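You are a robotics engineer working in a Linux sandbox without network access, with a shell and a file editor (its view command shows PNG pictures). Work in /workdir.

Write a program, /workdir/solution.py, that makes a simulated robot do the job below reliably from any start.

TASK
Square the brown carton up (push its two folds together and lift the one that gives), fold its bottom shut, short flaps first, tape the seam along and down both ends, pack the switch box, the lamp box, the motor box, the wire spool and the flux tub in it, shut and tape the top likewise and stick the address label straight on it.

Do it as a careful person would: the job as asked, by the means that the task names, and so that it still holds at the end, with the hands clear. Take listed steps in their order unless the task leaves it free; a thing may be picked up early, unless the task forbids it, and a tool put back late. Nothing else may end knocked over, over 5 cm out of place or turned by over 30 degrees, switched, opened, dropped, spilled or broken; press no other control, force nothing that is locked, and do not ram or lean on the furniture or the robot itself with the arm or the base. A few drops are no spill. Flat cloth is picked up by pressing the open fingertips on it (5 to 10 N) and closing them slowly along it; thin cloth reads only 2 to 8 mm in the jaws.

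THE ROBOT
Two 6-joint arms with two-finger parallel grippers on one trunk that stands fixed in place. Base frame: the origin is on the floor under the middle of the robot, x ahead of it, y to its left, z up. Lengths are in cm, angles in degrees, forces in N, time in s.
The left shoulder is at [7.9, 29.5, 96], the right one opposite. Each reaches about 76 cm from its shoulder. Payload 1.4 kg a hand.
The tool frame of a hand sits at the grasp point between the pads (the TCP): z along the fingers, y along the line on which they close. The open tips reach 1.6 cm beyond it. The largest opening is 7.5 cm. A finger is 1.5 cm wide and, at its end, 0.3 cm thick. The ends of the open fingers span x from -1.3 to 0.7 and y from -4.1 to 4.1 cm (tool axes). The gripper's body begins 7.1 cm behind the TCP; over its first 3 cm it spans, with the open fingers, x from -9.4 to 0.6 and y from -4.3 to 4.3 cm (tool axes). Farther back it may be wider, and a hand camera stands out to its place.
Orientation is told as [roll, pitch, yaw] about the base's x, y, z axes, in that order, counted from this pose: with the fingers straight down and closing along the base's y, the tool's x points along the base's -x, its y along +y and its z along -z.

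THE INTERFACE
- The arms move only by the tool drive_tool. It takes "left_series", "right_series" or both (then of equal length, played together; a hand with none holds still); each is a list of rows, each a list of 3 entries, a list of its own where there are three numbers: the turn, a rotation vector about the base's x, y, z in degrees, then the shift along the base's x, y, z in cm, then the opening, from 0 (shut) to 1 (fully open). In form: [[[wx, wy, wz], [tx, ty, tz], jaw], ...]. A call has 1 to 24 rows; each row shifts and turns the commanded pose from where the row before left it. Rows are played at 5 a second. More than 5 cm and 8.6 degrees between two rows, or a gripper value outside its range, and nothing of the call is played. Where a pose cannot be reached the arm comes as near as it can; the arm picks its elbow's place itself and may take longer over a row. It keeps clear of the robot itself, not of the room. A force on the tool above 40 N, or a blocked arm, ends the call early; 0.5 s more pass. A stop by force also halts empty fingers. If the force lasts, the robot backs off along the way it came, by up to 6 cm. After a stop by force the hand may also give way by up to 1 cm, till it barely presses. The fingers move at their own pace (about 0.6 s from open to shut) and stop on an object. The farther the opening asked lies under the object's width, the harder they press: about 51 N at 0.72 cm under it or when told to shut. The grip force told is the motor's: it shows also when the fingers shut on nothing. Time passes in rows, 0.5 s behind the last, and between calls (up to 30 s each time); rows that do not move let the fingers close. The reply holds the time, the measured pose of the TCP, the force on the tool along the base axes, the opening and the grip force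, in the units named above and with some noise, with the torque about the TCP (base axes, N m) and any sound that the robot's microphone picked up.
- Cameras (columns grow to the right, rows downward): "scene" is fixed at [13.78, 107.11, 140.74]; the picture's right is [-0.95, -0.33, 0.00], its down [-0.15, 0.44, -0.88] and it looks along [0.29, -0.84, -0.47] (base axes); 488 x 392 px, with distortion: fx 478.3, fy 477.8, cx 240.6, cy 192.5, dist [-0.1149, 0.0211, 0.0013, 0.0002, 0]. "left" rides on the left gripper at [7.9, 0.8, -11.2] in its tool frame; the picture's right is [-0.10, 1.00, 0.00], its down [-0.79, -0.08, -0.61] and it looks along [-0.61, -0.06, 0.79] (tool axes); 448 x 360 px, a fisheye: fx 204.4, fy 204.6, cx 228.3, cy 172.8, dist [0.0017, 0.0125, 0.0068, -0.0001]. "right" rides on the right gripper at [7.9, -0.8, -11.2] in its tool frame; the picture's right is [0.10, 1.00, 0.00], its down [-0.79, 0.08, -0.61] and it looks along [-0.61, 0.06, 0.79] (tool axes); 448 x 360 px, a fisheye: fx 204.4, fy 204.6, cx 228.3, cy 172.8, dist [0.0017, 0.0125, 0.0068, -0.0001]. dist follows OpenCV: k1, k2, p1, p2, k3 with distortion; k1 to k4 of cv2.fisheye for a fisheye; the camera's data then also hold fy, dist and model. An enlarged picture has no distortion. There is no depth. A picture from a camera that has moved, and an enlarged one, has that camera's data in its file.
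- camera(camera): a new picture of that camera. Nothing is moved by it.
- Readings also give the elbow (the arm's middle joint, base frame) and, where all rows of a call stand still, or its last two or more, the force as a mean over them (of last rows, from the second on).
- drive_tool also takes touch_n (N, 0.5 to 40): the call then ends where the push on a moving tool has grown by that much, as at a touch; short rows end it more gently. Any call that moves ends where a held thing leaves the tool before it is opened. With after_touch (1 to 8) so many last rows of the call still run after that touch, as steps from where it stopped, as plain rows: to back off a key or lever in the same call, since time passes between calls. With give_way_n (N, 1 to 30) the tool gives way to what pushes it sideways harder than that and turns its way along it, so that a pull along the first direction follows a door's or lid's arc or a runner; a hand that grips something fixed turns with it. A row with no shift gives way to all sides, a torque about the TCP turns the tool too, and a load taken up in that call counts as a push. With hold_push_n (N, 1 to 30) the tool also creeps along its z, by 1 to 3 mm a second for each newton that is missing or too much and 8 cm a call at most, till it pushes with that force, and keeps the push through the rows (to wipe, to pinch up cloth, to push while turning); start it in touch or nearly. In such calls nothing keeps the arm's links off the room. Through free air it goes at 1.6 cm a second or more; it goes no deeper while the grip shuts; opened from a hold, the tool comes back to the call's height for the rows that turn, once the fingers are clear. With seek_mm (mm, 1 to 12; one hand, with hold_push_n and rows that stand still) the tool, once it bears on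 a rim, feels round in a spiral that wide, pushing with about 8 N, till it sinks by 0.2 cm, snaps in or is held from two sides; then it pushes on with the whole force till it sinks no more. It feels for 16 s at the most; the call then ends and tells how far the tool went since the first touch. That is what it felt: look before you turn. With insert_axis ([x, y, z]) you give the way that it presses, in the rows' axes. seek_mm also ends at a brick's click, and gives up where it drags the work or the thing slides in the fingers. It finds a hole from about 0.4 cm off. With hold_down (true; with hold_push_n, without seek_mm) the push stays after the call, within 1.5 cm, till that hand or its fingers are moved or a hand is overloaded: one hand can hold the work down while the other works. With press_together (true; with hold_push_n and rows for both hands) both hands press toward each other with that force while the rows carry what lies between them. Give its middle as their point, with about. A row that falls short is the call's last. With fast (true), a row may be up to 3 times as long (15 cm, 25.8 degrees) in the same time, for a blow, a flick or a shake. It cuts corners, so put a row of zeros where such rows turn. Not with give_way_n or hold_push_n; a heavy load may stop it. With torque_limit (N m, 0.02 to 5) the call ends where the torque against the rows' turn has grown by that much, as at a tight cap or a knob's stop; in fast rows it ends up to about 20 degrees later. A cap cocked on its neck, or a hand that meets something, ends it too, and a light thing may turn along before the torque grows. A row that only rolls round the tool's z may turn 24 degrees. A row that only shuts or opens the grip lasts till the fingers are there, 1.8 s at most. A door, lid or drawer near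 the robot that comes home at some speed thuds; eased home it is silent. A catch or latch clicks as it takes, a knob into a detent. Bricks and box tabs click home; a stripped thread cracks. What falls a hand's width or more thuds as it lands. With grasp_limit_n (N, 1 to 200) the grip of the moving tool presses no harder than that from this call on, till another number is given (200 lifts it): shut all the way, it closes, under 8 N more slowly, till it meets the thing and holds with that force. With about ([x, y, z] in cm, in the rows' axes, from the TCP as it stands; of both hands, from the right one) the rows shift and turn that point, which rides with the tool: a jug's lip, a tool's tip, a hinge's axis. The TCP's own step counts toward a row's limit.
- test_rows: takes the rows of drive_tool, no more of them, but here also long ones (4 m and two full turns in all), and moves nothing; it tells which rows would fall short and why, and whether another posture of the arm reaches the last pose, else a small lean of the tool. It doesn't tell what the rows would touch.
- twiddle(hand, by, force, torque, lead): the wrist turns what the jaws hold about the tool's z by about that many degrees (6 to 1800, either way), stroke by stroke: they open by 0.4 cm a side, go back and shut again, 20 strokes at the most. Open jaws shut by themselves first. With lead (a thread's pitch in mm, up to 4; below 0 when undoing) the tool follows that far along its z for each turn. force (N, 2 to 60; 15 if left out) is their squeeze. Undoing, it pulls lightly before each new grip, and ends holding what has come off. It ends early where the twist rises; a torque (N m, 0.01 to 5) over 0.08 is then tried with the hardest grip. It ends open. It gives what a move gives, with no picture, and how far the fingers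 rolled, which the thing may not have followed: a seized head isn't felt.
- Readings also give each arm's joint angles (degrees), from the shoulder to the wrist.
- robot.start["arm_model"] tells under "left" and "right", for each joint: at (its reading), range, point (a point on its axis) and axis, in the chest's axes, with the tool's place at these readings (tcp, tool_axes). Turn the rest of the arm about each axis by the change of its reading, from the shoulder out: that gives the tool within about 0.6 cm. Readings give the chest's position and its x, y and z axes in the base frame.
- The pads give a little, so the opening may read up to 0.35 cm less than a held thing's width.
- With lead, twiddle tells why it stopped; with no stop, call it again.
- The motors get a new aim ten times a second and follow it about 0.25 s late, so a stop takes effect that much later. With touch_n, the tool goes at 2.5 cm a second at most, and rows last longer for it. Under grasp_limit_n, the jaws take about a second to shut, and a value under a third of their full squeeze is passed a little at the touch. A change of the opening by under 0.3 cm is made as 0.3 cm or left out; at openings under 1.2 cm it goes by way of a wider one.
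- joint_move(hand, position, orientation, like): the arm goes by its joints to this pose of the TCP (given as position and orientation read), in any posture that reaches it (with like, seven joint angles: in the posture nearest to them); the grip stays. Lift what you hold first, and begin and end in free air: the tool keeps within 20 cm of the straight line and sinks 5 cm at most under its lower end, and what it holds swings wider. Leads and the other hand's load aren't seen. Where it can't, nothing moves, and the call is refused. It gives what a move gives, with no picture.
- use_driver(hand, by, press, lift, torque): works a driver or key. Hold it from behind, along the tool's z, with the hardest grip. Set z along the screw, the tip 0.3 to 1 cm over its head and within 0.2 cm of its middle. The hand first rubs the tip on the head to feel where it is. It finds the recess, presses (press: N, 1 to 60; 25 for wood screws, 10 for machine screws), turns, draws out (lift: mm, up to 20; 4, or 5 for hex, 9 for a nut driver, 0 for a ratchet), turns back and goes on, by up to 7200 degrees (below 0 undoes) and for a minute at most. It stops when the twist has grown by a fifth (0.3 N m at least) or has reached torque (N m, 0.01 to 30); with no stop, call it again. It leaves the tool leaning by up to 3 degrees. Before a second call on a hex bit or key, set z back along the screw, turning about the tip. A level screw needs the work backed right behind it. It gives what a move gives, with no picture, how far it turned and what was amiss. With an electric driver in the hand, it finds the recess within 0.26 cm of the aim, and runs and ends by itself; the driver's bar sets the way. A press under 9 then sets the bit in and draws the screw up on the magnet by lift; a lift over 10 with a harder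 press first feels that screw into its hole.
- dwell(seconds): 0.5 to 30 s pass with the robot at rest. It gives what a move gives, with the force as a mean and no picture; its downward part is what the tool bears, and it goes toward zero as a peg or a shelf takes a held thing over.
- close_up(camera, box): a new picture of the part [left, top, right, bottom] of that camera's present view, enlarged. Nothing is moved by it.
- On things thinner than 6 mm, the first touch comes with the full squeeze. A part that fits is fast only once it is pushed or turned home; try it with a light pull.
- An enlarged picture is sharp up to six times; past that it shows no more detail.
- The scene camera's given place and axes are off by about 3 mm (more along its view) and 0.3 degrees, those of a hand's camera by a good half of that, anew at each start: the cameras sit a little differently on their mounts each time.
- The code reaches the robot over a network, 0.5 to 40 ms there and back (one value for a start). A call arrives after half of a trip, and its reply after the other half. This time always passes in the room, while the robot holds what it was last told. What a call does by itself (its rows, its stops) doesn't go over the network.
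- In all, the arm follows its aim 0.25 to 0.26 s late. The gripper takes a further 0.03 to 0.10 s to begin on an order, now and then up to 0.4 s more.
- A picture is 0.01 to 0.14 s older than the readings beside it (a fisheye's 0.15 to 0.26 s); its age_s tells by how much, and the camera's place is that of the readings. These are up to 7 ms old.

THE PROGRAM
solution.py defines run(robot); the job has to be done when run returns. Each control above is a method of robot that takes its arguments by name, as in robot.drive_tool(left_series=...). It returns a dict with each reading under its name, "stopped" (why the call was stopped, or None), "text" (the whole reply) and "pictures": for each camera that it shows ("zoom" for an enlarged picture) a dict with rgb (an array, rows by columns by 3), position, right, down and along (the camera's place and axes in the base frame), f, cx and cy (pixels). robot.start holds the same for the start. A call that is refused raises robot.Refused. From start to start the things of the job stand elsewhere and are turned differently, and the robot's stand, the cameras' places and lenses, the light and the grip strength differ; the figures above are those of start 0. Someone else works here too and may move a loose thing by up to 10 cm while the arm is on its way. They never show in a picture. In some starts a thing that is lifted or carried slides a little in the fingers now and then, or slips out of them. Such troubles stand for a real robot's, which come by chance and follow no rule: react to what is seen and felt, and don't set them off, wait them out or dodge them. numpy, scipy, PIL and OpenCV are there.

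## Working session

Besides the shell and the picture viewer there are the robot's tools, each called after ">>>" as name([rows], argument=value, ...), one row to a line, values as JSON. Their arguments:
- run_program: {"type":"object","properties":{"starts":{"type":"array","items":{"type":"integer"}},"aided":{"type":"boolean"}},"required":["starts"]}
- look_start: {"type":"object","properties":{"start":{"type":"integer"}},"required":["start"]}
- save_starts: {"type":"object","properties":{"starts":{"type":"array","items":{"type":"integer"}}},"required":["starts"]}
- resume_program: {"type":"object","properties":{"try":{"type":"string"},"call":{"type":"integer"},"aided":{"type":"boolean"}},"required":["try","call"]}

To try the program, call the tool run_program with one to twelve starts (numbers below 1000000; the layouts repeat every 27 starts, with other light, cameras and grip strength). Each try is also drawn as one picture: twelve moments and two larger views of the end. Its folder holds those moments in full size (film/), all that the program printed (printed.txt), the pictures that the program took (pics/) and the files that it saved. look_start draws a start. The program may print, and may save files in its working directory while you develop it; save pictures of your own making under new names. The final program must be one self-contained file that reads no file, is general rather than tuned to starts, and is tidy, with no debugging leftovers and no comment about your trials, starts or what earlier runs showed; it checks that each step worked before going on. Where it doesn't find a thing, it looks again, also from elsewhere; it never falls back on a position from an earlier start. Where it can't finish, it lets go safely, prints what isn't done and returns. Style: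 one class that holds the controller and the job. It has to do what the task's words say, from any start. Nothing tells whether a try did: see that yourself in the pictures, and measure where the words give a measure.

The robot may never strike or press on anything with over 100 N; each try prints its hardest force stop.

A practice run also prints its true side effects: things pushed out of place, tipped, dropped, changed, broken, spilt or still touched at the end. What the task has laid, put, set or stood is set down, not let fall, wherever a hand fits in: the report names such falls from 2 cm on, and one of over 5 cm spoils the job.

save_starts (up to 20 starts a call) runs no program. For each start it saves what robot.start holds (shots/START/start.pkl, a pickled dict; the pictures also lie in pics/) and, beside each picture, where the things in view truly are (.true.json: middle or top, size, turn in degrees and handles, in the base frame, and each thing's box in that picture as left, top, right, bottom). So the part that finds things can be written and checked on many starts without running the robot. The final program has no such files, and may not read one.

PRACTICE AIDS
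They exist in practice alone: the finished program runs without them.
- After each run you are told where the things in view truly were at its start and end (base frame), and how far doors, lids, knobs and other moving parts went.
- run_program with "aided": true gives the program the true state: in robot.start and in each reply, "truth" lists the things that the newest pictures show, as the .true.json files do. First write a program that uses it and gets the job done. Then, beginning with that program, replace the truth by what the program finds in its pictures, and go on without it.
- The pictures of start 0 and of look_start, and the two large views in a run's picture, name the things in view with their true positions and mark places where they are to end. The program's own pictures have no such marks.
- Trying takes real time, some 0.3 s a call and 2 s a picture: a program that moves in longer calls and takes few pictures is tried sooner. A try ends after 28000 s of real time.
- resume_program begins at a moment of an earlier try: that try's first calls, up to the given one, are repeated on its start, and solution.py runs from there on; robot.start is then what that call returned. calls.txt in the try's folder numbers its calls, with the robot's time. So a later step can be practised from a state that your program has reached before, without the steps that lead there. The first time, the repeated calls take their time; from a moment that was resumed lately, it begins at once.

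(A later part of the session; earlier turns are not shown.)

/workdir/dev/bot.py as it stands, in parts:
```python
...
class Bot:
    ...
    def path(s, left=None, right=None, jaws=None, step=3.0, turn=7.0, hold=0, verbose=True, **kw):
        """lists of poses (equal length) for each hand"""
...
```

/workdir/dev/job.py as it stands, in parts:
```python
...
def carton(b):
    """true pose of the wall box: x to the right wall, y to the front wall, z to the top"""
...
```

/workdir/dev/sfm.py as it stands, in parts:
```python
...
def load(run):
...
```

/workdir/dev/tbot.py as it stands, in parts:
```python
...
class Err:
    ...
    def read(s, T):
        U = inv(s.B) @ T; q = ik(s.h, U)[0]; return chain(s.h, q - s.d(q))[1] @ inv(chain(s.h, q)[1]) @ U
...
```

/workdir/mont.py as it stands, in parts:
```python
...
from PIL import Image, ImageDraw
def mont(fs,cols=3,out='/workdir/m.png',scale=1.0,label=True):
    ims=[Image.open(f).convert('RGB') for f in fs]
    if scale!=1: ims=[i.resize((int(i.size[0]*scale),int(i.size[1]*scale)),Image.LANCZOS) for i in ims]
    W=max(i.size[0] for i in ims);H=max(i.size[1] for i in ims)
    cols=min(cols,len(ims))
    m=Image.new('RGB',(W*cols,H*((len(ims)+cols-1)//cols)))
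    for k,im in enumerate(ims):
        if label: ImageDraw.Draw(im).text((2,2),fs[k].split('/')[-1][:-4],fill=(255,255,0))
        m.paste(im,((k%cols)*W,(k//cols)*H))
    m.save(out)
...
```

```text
truly, at the end (base frame, cm): brown carton middle [50.3, 11.3, 74.2], turned -59.0 degrees; switch box middle [48.7, 37.1, 75.6], turned -95.0 degrees; brown carton inside top [46.0, 8.8, 81.8], turned -59.0 degrees; lamp box middle [57.7, 39.6, 75.7], turned -6.0 degrees; motor box middle [56.0, 32.1, 76.1], turned -11.0 degrees; wire spool middle [41.9, 42.1, 75.8], turned 82.0 degrees; flux tub middle [40.9, 34.2, 76.3], turned -98.0 degrees; address label middle [47.1, -41.5, 81.5], turned -119.0 degrees; label feeder middle [50.4, -43.4, 77.7], turned -119.0 degrees; order tray middle [49.2, 37.0, 74.6], turned -98.0 degrees; blue tape gun middle [52.1, -26.4, 76.9], turned 1.0 degrees
truly, parts that move: brown carton left bottom flap turns from 90 (shut) to 0 (open) degrees: 0 at the start, 0 to 0 on the way, 0 at the end; brown carton front bottom flap turns from 90 (shut) to 0 (open) degrees: 0 at the start, 0 to 0 on the way, 0 at the end; brown carton back bottom flap turns from 90 (shut) to 0 (open) degrees: 0 at the start, 0 to 0 on the way, 0 at the end; brown carton left wall turns from 90 (shut) to 0 (open) degrees: 2 at the start, 2 to 2 on the way, 2 at the end; brown carton back wall turns from 90 (shut) to 0 (open) degrees: 178 at the start, 178 to 178 on the way, 178 at the end; brown carton left top flap turns from 90 (shut) to 0 (open) degrees: 0 at the start, 0 to 0 on the way, 0 at the end; brown carton front top flap turns from 90 (shut) to 0 (open) degrees: 0 at the start, 0 to 0 on the way, 0 at the end; brown carton back top flap turns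 from 90 (shut) to 0 (open) degrees: 0 at the start, 0 to 0 on the way, 0 at the end

start 7: the program ran to its end; ended at 124 s after 67 calls; force stops 0; side effects: none; picture: runs/076_start7/film.png
truly, at the start (base frame, cm): brown carton middle [39.2, 3.6, 74.2], turned -106.0 degrees; switch box middle [38.2, 25.8, 75.6], turned -87.0 degrees; brown carton inside top [34.4, 5.0, 81.8], turned -106.0 degrees; lamp box middle [46.7, 29.6, 75.7], turned 2.0 degrees; motor box middle [46.2, 22.0, 76.1], turned -3.0 degrees; wire spool middle [30.7, 29.9, 75.8], turned 90.0 degrees; flux tub middle [30.9, 21.9, 76.3], turned -90.0 degrees; address label middle [48.1, -51.5, 81.5], turned -92.0 degrees; brown carton back bottom flap middle [25.9, -8.1, 75.1], turned to 0.0 degrees (shut 90.0, open 0.0); brown carton back wall middle [34.9, -10.8, 75.1], turned to 178.0 degrees (shut 90.0, open 0.0); brown carton front bottom flap middle [30.2, 6.2, 74.2], turned to 0.0 degrees (shut 90.0, open 0.0); brown carton left bottom flap middle [31.4, 9.0, 74.8], turned to 0.0 degrees (shut 90.0, open 0.0); brown carton left wall middle [40.0, 6.5, 74.8], turned to 2.0 degrees (shut 90.0, open 0.0); brown carton back top flap middle [43.9, -13.4, 75.1], turned to 0.0 degrees (shut 90.0, open 0.0); brown carton front top flap middle [48.2, 0.9, 74.2], turned to 0.0 degrees (shut 90.0, open 0.0); brown carton left top flap middle [48.6, 3.9, 74.8], turned to 0.0 degrees (shut 90.0, open 0.0)
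truly, at the end (base frame, cm): brown carton middle [39.2, 3.6, 74.2], turned -106.0 degrees; switch box middle [38.2, 25.8, 75.6], turned -87.0 degrees; brown carton inside top [34.4, 5.0, 81.8], turned -106.0 degrees; lamp box middle [46.7, 29.6, 75.7], turned 2.0 degrees; motor box middle [46.2, 22.0, 76.1], turned -3.0 degrees; wire spool middle [30.7, 29.9, 75.8], turned 90.0 degrees; flux tub middle [30.9, 21.9, 76.3], turned -90.0 degrees; address label middle [48.1, -51.5, 81.5], turned -92.0 degrees; blue tape gun middle [42.7, -33.9, 76.9], turned 9.0 degrees; label feeder middle [51.9, -51.7, 77.7], turned -92.0 degrees; orange t-shirt middle [53.9, 49.7, 77.1], its own corners (two of the hem, then the upper outer ends) [[57.1, 50.8, 74.9], [54.5, 51.5, 74.1], [48.1, 58.3, 74.1], [56.6, 39.7, 74.2]], the middle of its top edge [49.5, 48.0, 74.2], 21% lying open; order tray middle [38.7, 25.8, 74.6], turned -90.0 degrees
truly, parts that move: brown carton back bottom flap turns from 90 (shut) to 0 (open) degrees: 0 at the start, 0 to 0 on the way, 0 at the end; brown carton back wall turns from 90 (shut) to 0 (open) degrees: 178 at the start, 178 to 178 on the way, 178 at the end; brown carton front bottom flap turns from 90 (shut) to 0 (open) degrees: 0 at the start, 0 to 0 on the way, 0 at the end; brown carton left bottom flap turns from 90 (shut) to 0 (open) degrees: 0 at the start, 0 to 0 on the way, 0 at the end; brown carton left wall turns from 90 (shut) to 0 (open) degrees: 2 at the start, 2 to 2 on the way, 2 at the end; brown carton back top flap turns from 90 (shut) to 0 (open) degrees: 0 at the start, 0 to 0 on the way, 0 at the end; brown carton front top flap turns from 90 (shut) to 0 (open) degrees: 0 at the start, 0 to 0 on the way, 0 at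 the end; brown carton left top flap turns from 90 (shut) to 0 (open) degrees: 0 at the start, 0 to 0 on the way, 0 at the end

start 8: the program ran to its end; ended at 125 s after 68 calls; force stops 0; side effects: none; picture: runs/076_start8/film.png
truly, at the start (base frame, cm): brown carton middle [40.2, 18.9, 74.2], turned -78.0 degrees; switch box middle [39.0, 41.3, 75.6], turned -87.0 degrees; brown carton inside top [35.4, 17.9, 81.8], turned -78.0 degrees; lamp box middle [47.5, 45.1, 75.7], turned 2.0 degrees; motor box middle [47.0, 37.5, 76.1], turned -3.0 degrees; wire spool middle [31.5, 45.3, 75.8], turned 90.0 degrees; flux tub middle [31.7, 37.3, 76.3], turned -90.0 degrees; address label middle [40.6, -37.5, 81.5], turned -69.0 degrees; brown carton back bottom flap middle [34.1, 2.3, 75.1], turned to 0.0 degrees (shut 90.0, open 0.0); brown carton back wall middle [43.3, 4.3, 75.1], turned to 178.0 degrees (shut 90.0, open 0.0); brown carton front bottom flap middle [31.0, 17.0, 74.2], turned to 0.0 degrees (shut 90.0, open 0.0); brown carton left bottom flap middle [30.8, 20.0, 74.8], turned to 0.0 degrees (shut 90.0, open 0.0); order tray middle [39.5, 41.3, 74.6], turned -90.0 degrees; blue tape gun middle [38.0, -14.3, 76.9], turned -4.0 degrees; brown carton left wall middle [39.6, 21.9, 74.8], turned to 2.0 degrees (shut 90.0, open 0.0); brown carton back top flap middle [52.5, 6.2, 75.1], turned to 0.0 degrees (shut 90.0, open 0.0)
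truly, at the end (base frame, cm): brown carton middle [40.2, 18.9, 74.2], turned -78.0 degrees; switch box middle [39.0, 41.3, 75.6], turned -87.0 degrees; brown carton inside top [35.4, 17.9, 81.8], turned -78.0 degrees; lamp box middle [47.5, 45.1, 75.7], turned 2.0 degrees; motor box middle [47.0, 37.5, 76.1], turned -3.0 degrees; wire spool middle [31.5, 45.3, 75.8], turned 90.0 degrees; flux tub middle [31.7, 37.3, 76.3], turned -90.0 degrees; address label middle [40.6, -37.5, 81.5], turned -69.0 degrees; order tray middle [39.5, 41.3, 74.6], turned -90.0 degrees; label feeder middle [44.2, -36.1, 77.7], turned -69.0 degrees; brown carton left bottom flap middle [30.8, 20.0, 74.8], turned to 0.0 degrees (shut 90.0, open 0.0); brown carton left wall middle [39.6, 21.9, 74.8], turned to 2.0 degrees (shut 90.0, open 0.0); orange t-shirt middle [53.9, 64.7, 77.1], its own corners (two of the hem, then the upper outer ends) [[57.1, 65.8, 74.9], [54.5, 66.5, 74.1], [48.1, 73.3, 74.1], [56.6, 54.7, 74.2]], the middle of its top edge [49.5, 63.0, 74.2], 21% lying open; brown carton front bottom flap middle [31.0, 17.0, 74.2], turned to 0.0 degrees (shut 90.0, open 0.0); brown carton left top flap middle [48.4, 23.7, 74.8], turned to 0.0 degrees (shut 90.0, open 0.0); blue tape gun middle [38.0, -14.3, 76.9], turned -4.0 degrees
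truly, parts that move: brown carton back bottom flap turns from 90 (shut) to 0 (open) degrees: 0 at the start, 0 to 0 on the way, 0 at the end; brown carton back wall turns from 90 (shut) to 0 (open) degrees: 178 at the start, 178 to 178 on the way, 178 at the end; brown carton front bottom flap turns from 90 (shut) to 0 (open) degrees: 0 at the start, 0 to 0 on the way, 0 at the end; brown carton left bottom flap turns from 90 (shut) to 0 (open) degrees: 0 at the start, 0 to 0 on the way, 0 at the end; brown carton left wall turns from 90 (shut) to 0 (open) degrees: 2 at the start, 2 to 2 on the way, 2 at the end; brown carton back top flap turns from 90 (shut) to 0 (open) degrees: 0 at the start, 0 to 0 on the way, 0 at the end; brown carton left top flap turns from 90 (shut) to 0 (open) degrees: 0 at the start, 0 to 0 on the way, 0 at the end; brown carton front top flap turns from 90 (shut) to 0 (open) degrees: 0 at the start, 0 to 0 on the way, 0 at the end

start 9: the program ran to its end; ended at 124 s after 67 calls; force stops 0; side effects: none; picture: runs/076_start9/film.png
truly, at the start (base frame, cm): brown carton middle [52.2, 11.0, 74.2], turned -93.0 degrees; switch box middle [54.5, 35.5, 75.6], turned -87.0 degrees; brown carton inside top [47.2, 11.3, 81.8], turned -93.0 degrees; lamp box middle [63.0, 39.3, 75.7], turned 2.0 degrees; motor box middle [62.5, 31.7, 76.1], turned -3.0 degrees; wire spool middle [47.0, 39.5, 75.8], turned 90.0 degrees; flux tub middle [47.2, 31.5, 76.3], turned -90.0 degrees; address label middle [54.4, -43.1, 81.5], turned -57.0 degrees; brown carton back bottom flap middle [42.1, -3.5, 75.1], turned to 0.0 degrees (shut 90.0, open 0.0); brown carton right bottom flap middle [42.3, -6.5, 74.4], turned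 to -0.0 degrees (shut 90.0, open 0.0); brown carton front bottom flap middle [42.8, 11.5, 74.2], turned to 0.0 degrees (shut 90.0, open 0.0); brown carton left bottom flap middle [43.4, 14.5, 74.8], turned to 0.0 degrees (shut 90.0, open 0.0); brown carton back wall middle [51.4, -3.9, 75.1], turned to 178.0 degrees (shut 90.0, open 0.0); brown carton left wall middle [52.4, 14.0, 74.8], turned to 2.0 degrees (shut 90.0, open 0.0); brown carton back top flap middle [60.8, -4.4, 75.1], turned to 0.0 degrees (shut 90.0, open 0.0); blue tape gun middle [54.9, -21.8, 76.9], turned -3.0 degrees
truly, at the end (base frame, cm): brown carton middle [52.2, 11.0, 74.2], turned -93.0 degrees; switch box middle [54.5, 35.5, 75.6], turned -87.0 degrees; brown carton inside top [47.2, 11.3, 81.8], turned -93.0 degrees; lamp box middle [63.0, 39.3, 75.7], turned 2.0 degrees; motor box middle [62.5, 31.7, 76.1], turned -3.0 degrees; wire spool middle [47.0, 39.5, 75.8], turned 90.0 degrees; flux tub middle [47.2, 31.5, 76.3], turned -90.0 degrees; address label middle [54.4, -43.1, 81.5], turned -57.0 degrees; label feeder middle [57.5, -41.0, 77.7], turned -57.0 degrees; order tray middle [55.0, 35.5, 74.6], turned -90.0 degrees
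truly, parts that move: brown carton back bottom flap turns from 90 (shut) to 0 (open) degrees: 0 at the start, 0 to 0 on the way, 0 at the end; brown carton right bottom flap turns from 90 (shut) to 0 (open) degrees: -0 at the start, -0 to -0 on the way, -0 at the end; brown carton front bottom flap turns from 90 (shut) to 0 (open) degrees: 0 at the start, 0 to 0 on the way, 0 at the end; brown carton left bottom flap turns from 90 (shut) to 0 (open) degrees: 0 at the start, 0 to 0 on the way, 0 at the end; brown carton back wall turns from 90 (shut) to 0 (open) degrees: 178 at the start, 178 to 178 on the way, 178 at the end; brown carton left wall turns from 90 (shut) to 0 (open) degrees: 2 at the start, 2 to 2 on the way, 2 at the end; brown carton back top flap turns from 90 (shut) to 0 (open) degrees: 0 at the start, 0 to 0 on the way, 0 at the end; brown carton left top flap turns from 90 (shut) to 0 (open) degrees: 0 at the start, 0 to 0 on the way, 0 at the end

start 13: the program ran to its end; ended at 125 s after 68 calls; force stops 0; side effects: none; picture: runs/076_start13/film.png
truly, at the start (base frame, cm): brown carton middle [54.3, 24.0, 74.2], turned -96.0 degrees; switch box middle [53.8, 46.5, 75.6], turned -89.0 degrees; brown carton inside top [49.4, 24.6, 81.8], turned -96.0 degrees; lamp box middle [62.4, 50.0, 75.7], turned 0.0 degrees; motor box middle [61.7, 42.4, 76.1], turned -5.0 degrees; wire spool middle [46.4, 50.8, 75.8], turned 88.0 degrees; flux tub middle [46.4, 42.8, 76.3], turned -92.0 degrees; address label middle [54.1, -31.6, 81.5], turned -70.0 degrees; brown carton back bottom flap middle [43.4, 10.1, 75.1], turned to 0.0 degrees (shut 90.0, open 0.0); brown carton back wall middle [52.7, 9.1, 75.1], turned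 to 178.0 degrees (shut 90.0, open 0.0); brown carton front bottom flap middle [45.0, 25.0, 74.2], turned to 0.0 degrees (shut 90.0, open 0.0); brown carton left bottom flap middle [45.7, 28.0, 74.8], turned to 0.0 degrees (shut 90.0, open 0.0); blue tape gun middle [52.5, -12.0, 76.9], turned 8.0 degrees; brown carton back top flap middle [62.0, 8.1, 75.1], turned to 0.0 degrees (shut 90.0, open 0.0); brown carton left wall middle [54.7, 27.0, 74.8], turned to 2.0 degrees (shut 90.0, open 0.0)
truly, at the end (base frame, cm): brown carton middle [54.3, 24.0, 74.2], turned -96.0 degrees; switch box middle [53.8, 46.5, 75.6], turned -89.0 degrees; brown carton inside top [49.4, 24.6, 81.8], turned -96.0 degrees; lamp box middle [62.4, 50.0, 75.7], turned 0.0 degrees; motor box middle [61.7, 42.4, 76.1], turned -5.0 degrees; wire spool middle [46.4, 50.8, 75.8], turned 88.0 degrees; flux tub middle [46.4, 42.8, 76.3], turned -92.0 degrees; address label middle [54.1, -31.6, 81.5], turned -70.0 degrees; brown carton left bottom flap middle [45.7, 28.0, 74.8], turned to 0.0 degrees (shut 90.0, open 0.0); order tray middle [54.3, 46.5, 74.6], turned -92.0 degrees; brown carton front bottom flap middle [45.0, 25.0, 74.2], turned to 0.0 degrees (shut 90.0, open 0.0); brown carton left wall middle [54.7, 27.0, 74.8], turned to 2.0 degrees (shut 90.0, open 0.0); label feeder middle [57.7, -30.3, 77.7], turned -70.0 degrees
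truly, parts that move: brown carton back bottom flap turns from 90 (shut) to 0 (open) degrees: 0 at the start, 0 to 0 on the way, 0 at the end; brown carton back wall turns from 90 (shut) to 0 (open) degrees: 178 at the start, 178 to 178 on the way, 178 at the end; brown carton front bottom flap turns from 90 (shut) to 0 (open) degrees: 0 at the start, 0 to 0 on the way, 0 at the end; brown carton left bottom flap turns from 90 (shut) to 0 (open) degrees: 0 at the start, 0 to 0 on the way, 0 at the end; brown carton back top flap turns from 90 (shut) to 0 (open) degrees: 0 at the start, 0 to 0 on the way, 0 at the end; brown carton left wall turns from 90 (shut) to 0 (open) degrees: 2 at the start, 2 to 2 on the way, 2 at the end; brown carton left top flap turns from 90 (shut) to 0 (open) degrees: 0 at the start, 0 to 0 on the way, 0 at the end; brown carton front top flap turns from 90 (shut) to 0 (open) degrees: 0 at the start, 0 to 0 on the way, 0 at the end

start 14: the program ran to its end; ended at 121 s after 67 calls; force stops 0; side effects: none; picture: runs/076_start14/film.png
truly, at the start (base frame, cm): brown carton middle [41.3, 12.8, 74.2], turned -93.0 degrees; switch box middle [39.5, 35.5, 75.6], turned -87.0 degrees; brown carton inside top [36.3, 13.0, 81.8], turned -93.0 degrees; lamp box middle [48.0, 39.3, 75.7], turned 2.0 degrees; motor box middle [47.5, 31.7, 76.1], turned -3.0 degrees; wire spool middle [32.0, 39.5, 75.8], turned 90.0 degrees; flux tub middle [32.2, 31.5, 76.3], turned -90.0 degrees; address label middle [41.8, -44.1, 81.5], turned -65.0 degrees; order tray middle [40.0, 35.5, 74.6], turned -90.0 degrees; label feeder middle [45.3, -42.4, 77.7], turned -65.0 degrees; blue tape gun middle [39.5, -21.9, 76.9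], turned 0.0 degrees; brown carton left bottom flap middle [32.4, 16.2, 74.8], turned to 0.0 degrees (shut 90.0, open 0.0); brown carton left wall middle [41.4, 15.8, 74.8], turned to 2.0 degrees (shut 90.0, open 0.0); brown carton front bottom flap middle [31.9, 13.2, 74.2], turned to 0.0 degrees (shut 90.0, open 0.0); brown carton left top flap middle [50.4, 15.4, 74.8], turned to 0.0 degrees (shut 90.0, open 0.0); brown carton front top flap middle [50.6, 12.3, 74.2], turned to 0.0 degrees (shut 90.0, open 0.0)
truly, at the end (base frame, cm): brown carton middle [41.3, 12.8, 74.2], turned -93.0 degrees; switch box middle [39.5, 35.5, 75.6], turned -87.0 degrees; brown carton inside top [36.3, 13.0, 81.8], turned -93.0 degrees; lamp box middle [48.0, 39.3, 75.7], turned 2.0 degrees; motor box middle [47.5, 31.7, 76.1], turned -3.0 degrees; wire spool middle [32.0, 39.5, 75.8], turned 90.0 degrees; flux tub middle [32.2, 31.5, 76.3], turned -90.0 degrees; address label middle [41.8, -44.1, 81.5], turned -65.0 degrees; label feeder middle [45.3, -42.4, 77.7], turned -65.0 degrees; order tray middle [40.0, 35.5, 74.6], turned -90.0 degrees; orange t-shirt middle [53.9, 59.7, 77.1], its own corners (two of the hem, then the upper outer ends) [[57.1, 60.8, 74.9], [54.5, 61.5, 74.1], [48.1, 68.3, 74.1], [56.6, 49.7, 74.2]], the middle of its top edge [49.5, 58.0, 74.2], 21% lying open; blue tape gun middle [39.5, -21.9, 76.9], turned 0.0 degrees; brown carton left bottom flap middle [32.4, 16.2, 74.8], turned to 0.0 degrees (shut 90.0, open 0.0); brown carton front bottom flap middle [31.9, 13.2, 74.2], turned to 0.0 degrees (shut 90.0, open 0.0); brown carton left wall middle [41.4, 15.8, 74.8], turned to 2.0 degrees (shut 90.0, open 0.0)
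truly, parts that move: brown carton left bottom flap turns from 90 (shut) to 0 (open) degrees: 0 at the start, 0 to 0 on the way, 0 at the end; brown carton left wall turns from 90 (shut) to 0 (open) degrees: 2 at the start, 2 to 2 on the way, 2 at the end; brown carton front bottom flap turns from 90 (shut) to 0 (open) degrees: 0 at the start, 0 to 0 on the way, 0 at the end; brown carton left top flap turns from 90 (shut) to 0 (open) degrees: 0 at the start, 0 to 0 on the way, 0 at the end; brown carton front top flap turns from 90 (shut) to 0 (open) degrees: 0 at the start, 0 to 0 on the way, 0 at the end; brown carton right bottom flap turns from 90 (shut) to 0 (open) degrees: -0 at the start, -0 to -0 on the way, -0 at the end; brown carton right wall turns from 90 (shut) to 0 (open) degrees: 2 at the start, 2 to 2 on the way, 2 at the end; brown carton back bottom flap turns from 90 (shut) to 0 (open) degrees: 0 at the start, 0 to 0 on the way, 0 at the end

start 21: the program ran to its end; ended at 126 s after 68 calls; force stops 0; side effects: none; picture: runs/076_start21/film.png
truly, at the start (base frame, cm): brown carton middle [52.6, 23.8, 74.2], turned -74.0 degrees; switch box middle [43.3, 49.7, 75.6], turned 2.0 degrees; brown carton inside top [47.8, 22.5, 81.8], turned -74.0 degrees; lamp box middle [39.6, 58.2, 75.7], turned 91.0 degrees; motor box middle [47.2, 57.6, 76.1], turned 86.0 degrees; wire spool middle [39.2, 42.2, 75.8], turned 179.0 degrees; flux tub middle [47.2, 42.3, 76.3], turned -1.0 degrees; address label middle [55.0, -29.8, 81.5], turned -109.0 degrees; brown carton back bottom flap middle [47.7, 6.9, 75.1], turned to 0.0 degrees (shut 90.0, open 0.0); brown carton front bottom flap middle [43.6, 21.3, 74.2], turned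 to 0.0 degrees (shut 90.0, open 0.0); blue tape gun middle [48.3, -10.7, 76.9], turned 7.0 degrees; brown carton left bottom flap middle [43.1, 24.3, 74.8], turned to 0.0 degrees (shut 90.0, open 0.0); order tray middle [43.3, 50.2, 74.6], turned -1.0 degrees; brown carton back wall middle [56.7, 9.4, 75.1], turned to 178.0 degrees (shut 90.0, open 0.0); brown carton left wall middle [51.8, 26.7, 74.8], turned to 2.0 degrees (shut 90.0, open 0.0); brown carton back top flap middle [65.7, 12.0, 75.1], turned to 0.0 degrees (shut 90.0, open 0.0)
truly, at the end (base frame, cm): brown carton middle [52.6, 23.8, 74.2], turned -74.0 degrees; switch box middle [43.3, 49.7, 75.6], turned 2.0 degrees; brown carton inside top [47.8, 22.5, 81.8], turned -74.0 degrees; lamp box middle [39.6, 58.2, 75.7], turned 91.0 degrees; motor box middle [47.2, 57.6, 76.1], turned 86.0 degrees; wire spool middle [39.2, 42.2, 75.8], turned 179.0 degrees; flux tub middle [47.2, 42.3, 76.3], turned -1.0 degrees; address label middle [55.0, -29.8, 81.5], turned -109.0 degrees; order tray middle [43.3, 50.2, 74.6], turned -1.0 degrees; brown carton left bottom flap middle [43.1, 24.3, 74.8], turned to 0.0 degrees (shut 90.0, open 0.0); brown carton front bottom flap middle [43.6, 21.3, 74.2], turned to 0.0 degrees (shut 90.0, open 0.0); brown carton left wall middle [51.8, 26.7, 74.8], turned to 2.0 degrees (shut 90.0, open 0.0)
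truly, parts that move: brown carton back bottom flap turns from 90 (shut) to 0 (open) degrees: 0 at the start, 0 to 0 on the way, 0 at the end; brown carton front bottom flap turns from 90 (shut) to 0 (open) degrees: 0 at the start, 0 to 0 on the way, 0 at the end; brown carton left bottom flap turns from 90 (shut) to 0 (open) degrees: 0 at the start, 0 to 0 on the way, 0 at the end; brown carton back wall turns from 90 (shut) to 0 (open) degrees: 178 at the start, 178 to 178 on the way, 178 at the end; brown carton left wall turns from 90 (shut) to 0 (open) degrees: 2 at the start, 2 to 2 on the way, 2 at the end; brown carton back top flap turns from 90 (shut) to 0 (open) degrees: 0 at the start, 0 to 0 on the way, 0 at the end; brown carton left top flap turns from 90 (shut) to 0 (open) degrees: 0 at the start, 0 to 0 on the way, 0 at the end; brown carton front top flap turns from 90 (shut) to 0 (open) degrees: 0 at the start, 0 to 0 on the way, 0 at the end

start 23: the program ran to its end; ended at 125 s after 68 calls; force stops 0; side effects: none; picture: runs/076_start23/film.png
truly, at the start (base frame, cm): brown carton middle [47.7, 24.4, 74.2], turned -90.0 degrees; switch box middle [49.5, 45.5, 75.6], turned -87.0 degrees; brown carton inside top [42.7, 24.3, 81.8], turned -90.0 degrees; lamp box middle [58.0, 49.3, 75.7], turned 2.0 degrees; motor box middle [57.5, 41.7, 76.1], turned -3.0 degrees; wire spool middle [42.0, 49.5, 75.8], turned 90.0 degrees; flux tub middle [42.2, 41.5, 76.3], turned -90.0 degrees; address label middle [60.5, -29.7, 81.5], turned -123.0 degrees; brown carton back bottom flap middle [38.4, 9.3, 75.1], turned to 0.0 degrees (shut 90.0, open 0.0); brown carton back wall middle [47.8, 9.4, 75.1], turned to 178.0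 degrees (shut 90.0, open 0.0); brown carton front bottom flap middle [38.3, 24.3, 74.2], turned to 0.0 degrees (shut 90.0, open 0.0); brown carton left bottom flap middle [38.7, 27.3, 74.8], turned to 0.0 degrees (shut 90.0, open 0.0); blue tape gun middle [52.2, -11.3, 76.9], turned 17.0 degrees; brown carton back top flap middle [57.2, 9.4, 75.1], turned to 0.0 degrees (shut 90.0, open 0.0); brown carton left wall middle [47.7, 27.4, 74.8], turned to 2.0 degrees (shut 90.0, open 0.0); order tray middle [50.0, 45.5, 74.6], turned -90.0 degrees
truly, at the end (base frame, cm): brown carton middle [47.7, 24.4, 74.2], turned -90.0 degrees; switch box middle [49.5, 45.5, 75.6], turned -87.0 degrees; brown carton inside top [42.7, 24.3, 81.8], turned -90.0 degrees; lamp box middle [58.0, 49.3, 75.7], turned 2.0 degrees; motor box middle [57.5, 41.7, 76.1], turned -3.0 degrees; wire spool middle [42.0, 49.5, 75.8], turned 90.0 degrees; flux tub middle [42.2, 41.5, 76.3], turned -90.0 degrees; address label middle [60.5, -29.7, 81.5], turned -123.0 degrees; brown carton left bottom flap middle [38.7, 27.3, 74.8], turned to 0.0 degrees (shut 90.0, open 0.0); order tray middle [50.0, 45.5, 74.6], turned -90.0 degrees; brown carton front bottom flap middle [38.3, 24.3, 74.2], turned to 0.0 degrees (shut 90.0, open 0.0); brown carton left wall middle [47.7, 27.4, 74.8], turned to 2.0 degrees (shut 90.0, open 0.0)
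truly, parts that move: brown carton back bottom flap turns from 90 (shut) to 0 (open) degrees: 0 at the start, 0 to 0 on the way, 0 at the end; brown carton back wall turns from 90 (shut) to 0 (open) degrees: 178 at the start, 178 to 178 on the way, 178 at the end; brown carton front bottom flap turns from 90 (shut) to 0 (open) degrees: 0 at the start, 0 to 0 on the way, 0 at the end; brown carton left bottom flap turns from 90 (shut) to 0 (open) degrees: 0 at the start, 0 to 0 on the way, 0 at the end; brown carton back top flap turns from 90 (shut) to 0 (open) degrees: 0 at the start, 0 to 0 on the way, 0 at the end; brown carton left wall turns from 90 (shut) to 0 (open) degrees: 2 at the start, 2 to 2 on the way, 2 at the end; brown carton left top flap turns from 90 (shut) to 0 (open) degrees: 0 at the start, 0 to 0 on the way, 0 at the end; brown carton front top flap turns from 90 (shut) to 0 (open) degrees: 0 at the start, 0 to 0 on the way, 0 at the end

start 25: the program ran to its end; ended at 124 s after 68 calls; force stops 0; side effects: none; picture: runs/076_start25/film.png
truly, at the start (base frame, cm): brown carton middle [47.0, 21.5, 74.2], turned -90.0 degrees; switch box middle [45.9, 44.7, 75.6], turned -73.0 degrees; brown carton inside top [42.0, 21.5, 81.8], turned -90.0 degrees; lamp box middle [53.2, 50.4, 75.7], turned 16.0 degrees; motor box middle [54.6, 42.9, 76.1], turned 11.0 degrees; wire spool middle [37.7, 46.7, 75.8], turned 104.0 degrees; flux tub middle [39.8, 39.0, 76.3], turned -76.0 degrees; address label middle [47.9, -33.8, 81.5], turned -64.0 degrees; brown carton back bottom flap middle [37.6, 6.5, 75.1], turned to 0.0 degrees (shut 90.0, open 0.0); brown carton back wall middle [47.0, 6.5, 75.1], turned to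 178.0 degrees (shut 90.0, open 0.0); brown carton front bottom flap middle [37.6, 21.5, 74.2], turned to 0.0 degrees (shut 90.0, open 0.0); blue tape gun middle [48.1, -11.0, 76.9], turned 4.0 degrees; brown carton left bottom flap middle [38.0, 24.5, 74.8], turned to 0.0 degrees (shut 90.0, open 0.0); brown carton back top flap middle [56.4, 6.5, 75.1], turned to 0.0 degrees (shut 90.0, open 0.0); brown carton left wall middle [47.0, 24.5, 74.8], turned to 2.0 degrees (shut 90.0, open 0.0); order tray middle [46.4, 44.8, 74.6], turned -76.0 degrees
truly, at the end (base frame, cm): brown carton middle [47.0, 21.5, 74.2], turned -90.0 degrees; switch box middle [45.9, 44.7, 75.6], turned -73.0 degrees; brown carton inside top [42.0, 21.5, 81.8], turned -90.0 degrees; lamp box middle [53.2, 50.4, 75.7], turned 16.0 degrees; motor box middle [54.6, 42.9, 76.1], turned 11.0 degrees; wire spool middle [37.7, 46.7, 75.8], turned 104.0 degrees; flux tub middle [39.8, 39.0, 76.3], turned -76.0 degrees; address label middle [47.9, -33.8, 81.5], turned -64.0 degrees; order tray middle [46.4, 44.8, 74.6], turned -76.0 degrees; brown carton left bottom flap middle [38.0, 24.5, 74.8], turned to 0.0 degrees (shut 90.0, open 0.0); label feeder middle [51.4, -32.1, 77.7], turned -64.0 degrees; brown carton front bottom flap middle [37.6, 21.5, 74.2], turned to 0.0 degrees (shut 90.0, open 0.0); brown carton left wall middle [47.0, 24.5, 74.8], turned to 2.0 degrees (shut 90.0, open 0.0)
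truly, parts that move: brown carton back bottom flap turns from 90 (shut) to 0 (open) degrees: 0 at the start, 0 to 0 on the way, 0 at the end; brown carton back wall turns from 90 (shut) to 0 (open) degrees: 178 at the start, 178 to 178 on the way, 178 at the end; brown carton front bottom flap turns from 90 (shut) to 0 (open) degrees: 0 at the start, 0 to 0 on the way, 0 at the end; brown carton left bottom flap turns from 90 (shut) to 0 (open) degrees: 0 at the start, 0 to 0 on the way, 0 at the end; brown carton back top flap turns from 90 (shut) to 0 (open) degrees: 0 at the start, 0 to 0 on the way, 0 at the end; brown carton left wall turns from 90 (shut) to 0 (open) degrees: 2 at the start, 2 to 2 on the way, 2 at the end; brown carton left top flap turns from 90 (shut) to 0 (open) degrees: 0 at the start, 0 to 0 on the way, 0 at the end; brown carton right wall turns from 90 (shut) to 0 (open) degrees: 2 at the start, 2 to 2 on the way, 2 at the end
```

```bash
cd /workdir; mkdir -p src; cat > src/a_geo.py <<'E'
"""Squares, folds, tapes, packs and labels the brown carton. Lengths in cm, angles in degrees, forces in N."""
from types import SimpleNamespace

import cv2
import numpy as np
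from scipy.optimize import least_squares
from scipy.spatial.transform import Rotation

X, Y, Z = np.eye(3)
HANDS = ('left', 'right')
SIDE = {'left': 1, 'right': -1}
OTHER = {'left': 'right', 'right': 'left'}
TABLE = 74.0


# ---------------------------------------------------------------- poses

def norm(v):
    return np.linalg.norm(v, axis=-1)


def unit(v):
    v = np.asarray(v, float)
    return v / norm(v)[..., None]


def spin(k, degrees):
    """Rotations about the base axis number k."""
    a = np.radians(np.asarray(degrees, float))
    R = np.zeros(a.shape + (3, 3))
    i, j = (k + 1) % 3, (k + 2) % 3
    R[..., k, k] = 1
    R[..., i, i] = R[..., j, j] = np.cos(a)
    R[..., j, i] = np.sin(a)
    R[..., i, j] = -np.sin(a)
    return R


DOWN = np.diag([-1.0, 1.0, -1.0])


def rpy(roll, pitch, yaw):
    return spin(2, yaw) @ spin(1, pitch) @ spin(0, roll) @ DOWN


def rmat(vector):
    return Rotation.from_rotvec(np.radians(vector)).as_matrix()


def rvec(R):
    return np.degrees(Rotation.from_matrix(R[..., :3, :3]).as_rotvec())


def pose(p=(0, 0, 0), R=np.eye(3)):
    p, R = np.asarray(p, float), np.asarray(R, float)
    T = np.zeros(np.broadcast_shapes(p.shape[:-1], R.shape[:-2]) + (4, 4))
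    T[..., :3, :3], T[..., :3, 3], T[..., 3, 3] = R, p, 1
    return T


def turn(k, degrees):
    return pose(R=spin(k, degrees))


def flat(x, y, yaw, z=TABLE):
    return pose(np.stack(np.broadcast_arrays(x, y, z), -1), spin(2, yaw))


def inv(T):
    R = np.swapaxes(T[..., :3, :3], -1, -2)
    return pose(-(R @ T[..., :3, 3:])[..., 0], R)


def app(T, p):
    """Points p (..., n, 3), or one point, carried by the pose or poses T."""
    p = np.asarray(p, float)
    if p.ndim == 1:
        return T[..., :3, :3] @ p + T[..., :3, 3]
    return p @ np.swapaxes(T[..., :3, :3], -1, -2) + T[..., None, :3, 3]


def shifted(T, d):
    return pose(T[..., :3, 3] + np.asarray(d, float), T[..., :3, :3])


def blend(A, B, s):
    return pose(A[:3, 3] + s * (B[:3, 3] - A[:3, 3]), rmat(s * rvec(B[:3, :3] @ A[:3, :3].T)) @ A[:3, :3])


def yaw_of(T):
    return np.degrees(np.arctan2(T[..., 1, 0], T[..., 0, 0]))


def wrap(degrees, period=360):
    return (degrees + period / 2) % period - period / 2


def zy(z, y):
    """The orientation with the fingers along z, closing about along y."""
    x = unit(np.cross(y, z))
    return np.column_stack([x, np.cross(unit(z), x), unit(z)])


def zx(z, x):
    return zy(z, np.cross(z, x))


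def grid(*axes):
    return np.stack(np.meshgrid(*axes, indexing='ij'), -1).reshape(-1, len(axes)).astype(float)


def span(middle, reach, step):
    return middle + np.arange(-round(reach / step), round(reach / step) + 1) * step


# ---------------------------------------------------------------- the arms

LIMITS = np.array([[-148, 173], [-88, 118], [2, 175], [-88, 88], [2, 178], [-118, 118]], float)
UPPER, FORE, LINK, BEND = 26.4, 25.22, 7.41, 13.75
WRIST = np.array([-4.4, 0, -16.62])
TIP = np.array([-.15, 0, 1.85])
STIFFNESS = np.array([80, 80, 80, 10, 10, 10.])


def foot(hand):
    return np.array([6, 30 * SIDE[hand], 96.0])


def links(hand, Q):
    """Shoulder, elbow, wrist pitch joint and wrist; the last link's axes; the tool's pose."""
    side, Q = SIDE[hand], np.asarray(Q, float)
    base = spin(2, -side * Q[..., 0])
    shoulder = foot(hand) + 2 * base[..., 0]
    elbow = shoulder + UPPER * (base @ spin(1, Q[..., 1]))[..., 2]
    pitch = elbow + FORE * (base @ spin(1, Q[..., 1] + Q[..., 2] - BEND))[..., 2]
    last = base @ spin(1, Q[..., 1] + Q[..., 2] + Q[..., 3])
    wrist = pitch + LINK * last[..., 2]
    R = last @ spin(0, -side * (Q[..., 4] - 90)) @ spin(2, -side * Q[..., 5])
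    return shoulder, elbow, pitch, wrist, last, pose(wrist - R @ WRIST, R)


def tool_at(hand, Q):
    return links(hand, Q)[-1]


def joints(hand, T):
    """Joint angles for tool poses, and their margin to the nearest limit (negative: out of reach)."""
    side = SIDE[hand]
    W = app(T, WRIST) - foot(hand)
    heading = np.degrees(np.arctan2(W[..., 1], W[..., 0]))
    M = spin(2, -heading) @ T[..., :3, :3]
    pitch = np.arctan2(M[..., 0, 2], M[..., 2, 2])
    pitch = np.where(pitch < -1, pitch + 2 * np.pi, pitch)
    out, up = norm(W[..., :2]) - 2 - LINK * np.sin(pitch), W[..., 2] - LINK * np.cos(pitch)
    far = np.hypot(out, up)
    elbow = np.arccos(np.clip((far ** 2 - UPPER ** 2 - FORE ** 2) / (2 * UPPER * FORE), -1, 1))
    lift = np.arctan2(out, up) - np.arctan2(FORE * np.sin(elbow), UPPER + FORE * np.cos(elbow))
    Q = np.stack([-side * heading, np.degrees(lift), np.degrees(elbow) + BEND, np.degrees(pitch - lift - elbow) - BEND,
                  90 + side * np.degrees(np.arcsin(np.clip(M[..., 1, 2], -1, 1))),
                  -side * np.degrees(np.arctan2(M[..., 1, 0], M[..., 1, 1]))], -1)
    return Q, np.minimum(np.minimum(Q - LIMITS[:, 0], LIMITS[:, 1] - Q).min(-1), 4 * (UPPER + FORE - far))


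def moments(hand, Q, force, at):
    """The joint torques (N m) of a force at a point of the hand."""
    shoulder, elbow, pitch, wrist, last, T = links(hand, Q)
    side, across = SIDE[hand], last[..., 1]
    axes = np.stack([-side * Z + 0 * across, across, across, across, -side * last[..., 0], -side * T[..., :3, 2]], -2)
    points = np.stack([foot(hand) + 0 * across, shoulder, elbow, pitch, wrist, wrist], -2)
    return (np.cross(np.asarray(at)[..., None, :] - points, force) * axes).sum(-1) / 100


def own_weight(hand, Q):
    shoulder, elbow, pitch, wrist, _, T = links(hand, Q)
    parts = (((shoulder + elbow) / 2, 11.8, 2), ((elbow + pitch) / 2, 9.8, 3), ((pitch + wrist) / 2, 4.4, 4), (app(T, [-4, 0, -11]), 10.8, 5))
    return sum(moments(hand, Q, -Z * weight, at) * (np.arange(6) < bearers) for at, weight, bearers in parts)


def tip_pose(p, R, tip=TIP):
    return pose(np.asarray(p, float) - R @ np.asarray(tip, float), R)


def loaded(hand, T, *loads):
    """The aim at which the soft arm rests at T while it exerts these (force, point) loads."""
    q = joints(hand, T)[0]
    return tool_at(hand, q + np.degrees(sum(moments(hand, q, force, at) for force, at in loads) / STIFFNESS))


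# ---------------------------------------------------------------- clearance

FINGER = np.array([(.2, 1.55, .3), (-.5, 1.55, .3), (.2, .6, .35), (-1.4, .6, .35), (.2, -.6, .45), (-1.2, -.6, .45), (-2.5, -.6, .45),
                   (0, -2, .65), (-1.8, -2, .65), (-3.4, -2, .65), (-.3, -3.6, .95), (-2.7, -3.6, .95), (-4.7, -3.6, .95),
                   (-.5, -5.3, 1.2), (-3.3, -5.3, 1.2), (-6, -5.3, 1.2), (-9, -6.2, 1.2)])
ARM_RADII = np.array([3.6, 3.3, 3.6] + [3.3] * 5 + [4.8] + [3.6] * 4 + [4.5])
BODY = [(pose([1, 0, 83]), np.array([13.5, 48, 3])), (pose([-7, 0, 120]), np.array([3, 3, 40]))]
BENCH = (pose([70, 0, TABLE - 4]), np.array([52, 100, 4]))


def hand_balls(hand, width):
    """Balls (x, y, z, radius) that cover the hand and its camera, in the tool frame."""
    x, z, r = FINGER.T
    fingers = [np.c_[x, s * (width / 2 + .8 * r), z, r] for s in (-1, 1)]
    palm = [(x, y, -7.5, 1.35) for x in (-8.3, -5.7, -3.1, -.6) for y in (-3.15, 0, 3.15)]
    motor = [(-4.4, 0, z, 3) for z in (-10.5, -13.5, -16.6)]
    camera = [(x, .5 * SIDE[hand], -12, .8) for x in (.5, 2.3, 4.1, 5.9)] + [(8.6, .8 * SIDE[hand], -12, 1.8)]
    return np.vstack(fingers + [palm, motor, camera])


def arm_balls(hand, Q, balls):
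    """Centres and radii of the balls that cover the hand and the arm."""
    shoulder, elbow, pitch, wrist, last, T = links(hand, Q)
    arm = [wrist - 4.6 * last[..., 0], (pitch + wrist) / 2]
    arm += [pitch + (elbow - pitch) * s for s in np.linspace(0, 1, 7)] + [elbow + (shoulder - elbow) * s for s in np.linspace(.2, 1, 5)]
    return np.concatenate([app(T, balls[:, :3]), np.stack(arm, -2)], -2), np.r_[balls[:, 3], ARM_RADII]


def box_gap(P, T, half):
    d = np.abs((P - T[:3, 3]) @ T[:3, :3]) - half
    return norm(np.maximum(d, 0)) + np.minimum(d.max(-1), 0)


def ball_gap(P, r, O, ro):
    squares = (P * P).sum(-1)[..., None] + (O * O).sum(-1)[..., None, :] - 2 * P @ np.swapaxes(O, -1, -2)
    return (np.sqrt(np.maximum(squares, 0)) - r[:, None] - ro).min((-1, -2))


def clearance(hand, Q, balls, boxes, other=None):
    """The least gap between the arm at these joint angles and boxes, its own upper arm and the other arm."""
    P, r = arm_balls(hand, Q, balls)
    n = len(balls)
    gap = ball_gap(P[..., :n, :], r[:n], P[..., -5:, :], r[-5:]) + 1
    for T, half in boxes:
        gap = np.minimum(gap, (box_gap(P, T, half) - r).min(-1))
    if other is not None:
        gap = np.minimum(gap, ball_gap(P, r, *other) - 1)
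    return gap
E
cat > src/b_cam.py <<'E'


# ---------------------------------------------------------------- pictures

def make_view(picture, hand, T, q):
    """A hand camera's picture, taken with the tool read at T."""
    u, _, v = np.linalg.svd(np.column_stack([picture['right'], picture['down'], picture['along']]))
    return SimpleNamespace(
        hand=hand, q=q, rgb=np.asarray(picture['rgb']), mount=inv(T) @ pose(picture['position'], u @ v), T=pose(picture['position'], u @ v),
        f=np.array([picture['f'], picture.get('fy', picture['f'])]), centre=np.array([picture['cx'], picture['cy']]),
        dist=picture['dist'] if picture.get('model') == 'fisheye' else None, free=None)


def project(view, P):
    p = (P - view.T[:3, 3]) @ view.T[:3, :3]
    if view.dist is None:
        return p[..., :2] / np.maximum(p[..., 2:], 1e-3) * view.f + view.centre
    r = norm(p[..., :2]) + 1e-9
    t = np.arctan2(r, p[..., 2])
    return p[..., :2] * (t * np.polyval([*view.dist[3::-1], 1], t * t) / r)[..., None] * view.f + view.centre


def sample(image, uv, how=cv2.INTER_LINEAR):
    shape = uv.shape[:-1]
    count = int(np.prod(shape))
    rows = np.resize(np.clip(uv, -9, 9999).astype(np.float32), (-(-count // 1024), 1024, 2))
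    out = cv2.remap(image, rows, None, how)
    return out.reshape((-1,) + image.shape[2:])[:count].reshape(shape + image.shape[2:])


def free_pixels(view, centres, radii):
    """Where the picture shows the room, and not these balls or the lens's dark rim."""
    hidden = np.zeros(view.rgb.shape[:2], np.uint8)
    rays = centres - view.T[:3, 3]
    ring = unit(spin(2, np.arange(0, 360, 30))[:, :, 0])
    for c, r, ray in zip(centres, radii, rays):
        if norm(ray) > r + 1 and unit(ray) @ view.T[:3, 2] > .1:
            outline = project(view, c + (r * 1.15 + .15) * ring @ zy(ray, view.T[:3, 0] + .01).T)
            cv2.fillConvexPoly(hidden, np.clip(outline, -5000, 5000).astype(np.int32), 1)
    hidden = cv2.morphologyEx(hidden, cv2.MORPH_CLOSE, cv2.getStructuringElement(cv2.MORPH_ELLIPSE, (25, 25)))
    if view.dist is not None:
        v, u = np.indices(hidden.shape)
        hidden[np.hypot((u - view.centre[0]) / view.f[0], (v - view.centre[1]) / view.f[1]) > 1.08] = 1
    hidden[[0, -1]] = hidden[:, [0, -1]] = 1
    return 1 - cv2.dilate(hidden, np.ones((3, 3), np.uint8))


def plan_points(x0, x1, y0, y1, z, step):
    """The places of the pixels of a plan view: rows along x, columns along y."""
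    return np.stack(np.broadcast_arrays(np.arange(x0, x1, step)[:, None], np.arange(y0, y1, step), z), -1)


# ---------------------------------------------------------------- how the arms differ from their readings

SAG = np.array([0, .045, 0, .3, .3, 0])
PLAY = np.array([0, 0, 0, .09, .1, 0])
ERROR_SIZES = np.array([.5, .5, .5, 3, 3, 3] + [.5, .5, .5, .4, .4, .01] + [.15, .15, .15, .2, .2, .2] + [.001, .02, .02, .06, .06, .001])


def joint_error(hand, Q, error):
    weight = own_weight(hand, Q)
    return error[:6] + (SAG + error[18:]) * weight + PLAY * np.tanh(weight / .05)


def stand_error(hand, error):
    return pose(foot(hand) + error[6:9], rmat(error[9:12])) @ pose(-foot(hand))


def true_tool(hand, Q, error):
    return stand_error(hand, error) @ tool_at(hand, Q + joint_error(hand, Q, error))


def place_views(views, errors):
    for hand in HANDS:
        own, error = [v for v in views if v.hand == hand], errors[hand]
        if own:
            for view, T in zip(own, true_tool(hand, np.array([v.q for v in own]), error)):
                view.T = T @ view.mount @ pose(error[12:15], rmat(error[15:18]))


def grain(view, P, blur):
    """The picture's fine pattern on these places, and where it is seen from near enough."""
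    uv = project(view, P)
    grey = sample(np.log(cv2.cvtColor(view.rgb, cv2.COLOR_RGB2GRAY).astype(np.float32) + 8), uv, cv2.INTER_CUBIC)
    return grey - cv2.GaussianBlur(grey, (0, 0), blur), sample(view.free, uv, cv2.INTER_NEAREST) * (norm(P - view.T[:3, 3]) < 60)


def landmarks(view):
    """Bearings, rough places and descriptions of the marks that a picture shows on the bench."""
    P = plan_points(18, 95, -70, 70, TABLE + 1, .16)
    pattern, seen = grain(view, P, 10)
    image = np.clip(128 + 200 * np.sign(pattern) * np.abs(pattern) ** .7, 0, 255).astype(np.uint8)
    sift = cv2.SIFT_create(1000, contrastThreshold=.015, edgeThreshold=8)
    marks = {tuple(np.round(k.pt)): cv2.KeyPoint(*k.pt, k.size, 0, k.response, k.octave)
             for k in sift.detect(image, cv2.erode(seen, np.ones((9, 9), np.uint8))) if k.size < 22}
    if len(marks) < 5:
        return None
    marks, looks = sift.compute(image, list(marks.values()))
    places = P[0, 0] + np.array([(k.pt[1], k.pt[0], 0) for k in marks]) * .16
    return unit(app(inv(view.T), places)), places, np.sqrt(looks / (looks.sum(1, keepdims=True) + 1e-6))


def matches(views, within):
    """Pairs of views, with their bearings, that show the same mark."""
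    marks, found = [landmarks(v) for v in views], []
    for i, a in enumerate(marks):
        for j, b in enumerate(marks[:i]):
            if a and b:
                unlike = 2 - 2 * a[2] @ b[2].T
                unlike[np.hypot(a[1][:, :1] - b[1][:, 0], a[1][:, 1:2] - b[1][:, 1]) > within] = 2
                best, two = unlike.argmin(1), np.partition(unlike, 1, axis=1)
                good = (two[:, 0] < .6 * two[:, 1]) & (two[:, 0] < .2) & (unlike.argmin(0)[best] == np.arange(len(best)))
                found += [(i, j, *a[0][k], *b[0][best[k]]) for k in np.flatnonzero(good)]
    return np.array(found).reshape(-1, 8)


def bearings(views, pairs):
    T = np.array([v.T for v in views])
    A, B = T[pairs[:, 0].astype(int)], T[pairs[:, 1].astype(int)]
    return (A[:, :3, :3] @ pairs[:, 2:5, None])[..., 0], (B[:, :3, :3] @ pairs[:, 5:8, None])[..., 0], A[:, :3, 3], B[:, :3, 3]


def misses(views, pairs):
    """By how many degrees the two rays to each mark miss each other."""
    a, b, p, q = bearings(views, pairs)
    na, nb = np.cross(q - p, b), np.cross(q - p, a)
    return np.degrees((a * na).sum(1) / np.hypot(norm(na), norm(nb)))


def crossings(views, pairs):
    a, b, p, q = bearings(views, pairs)
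    n = np.cross(a, b)
    return p + a * ((np.cross(q - p, b) * n).sum(1) / ((n * n).sum(1) + 1e-9))[:, None], norm(n)


def tempered(e, scale):
    return np.sign(e) * np.sqrt(np.log1p((e / scale) ** 2))
E
cat > src/lib.py <<'E'
import pickle, json, sys, time, glob, os
for f in sorted(glob.glob('/workdir/src/[a-e]_*.py')): exec(compile(open(f).read(), f, 'exec'))
np.set_printoptions(precision=2, suppress=True, linewidth=220)
STARTS=[0,2,5,6,7,8,9,13,14,21,23,25]
def survey(n):
    log,sc,truth=pickle.load(open('/workdir/runs/076_start%d/cal.pkl'%n,'rb')); V=[]
    for h,q,T,cmd,pic,F in log:
        q=joints(h,T)[0]; v=make_view(pic,h,T,q); P,r=arm_balls(h,q,hand_balls(h,0)); v.free=free_pixels(v,P,r); V.append(v)
    return V,truth
def sheet(ims,cols,scale=1,name='/workdir/m.png'):
    ims=[cv2.resize(np.ascontiguousarray(i),None,fx=scale,fy=scale,interpolation=cv2.INTER_AREA) for i in ims]; h=max(i.shape[0] for i in ims); w=max(i.shape[1] for i in ims)
    out=np.zeros((h*-(-len(ims)//cols),w*cols,3),np.uint8)
    for k,i in enumerate(ims): out[k//cols*h:k//cols*h+i.shape[0],k%cols*w:k%cols*w+i.shape[1]]=i if i.ndim==3 else i[...,None]
    cv2.imwrite(name,out[...,::-1])
def tag(i,t): i=np.ascontiguousarray(i).copy(); cv2.putText(i,str(t),(3,16),0,.55,(255,255,0),2); return i
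E
cat > t.py <<'E'
import sys; sys.path.insert(0,'src')
from lib import *
V,truth=survey(0)
sheet([tag((v.rgb*(.5+.5*v.free[...,None])+60*(1-v.free[...,None])*[1,0,0]).astype(np.uint8)[::-1,::-1],i) for i,v in enumerate(V[:15]+V[25:])],5,.7)
t=time.time(); M=matches(V,12); print(len(M),time.time()-t)
E
python3 t.py
```

```text
3989 7.697688817977905
```

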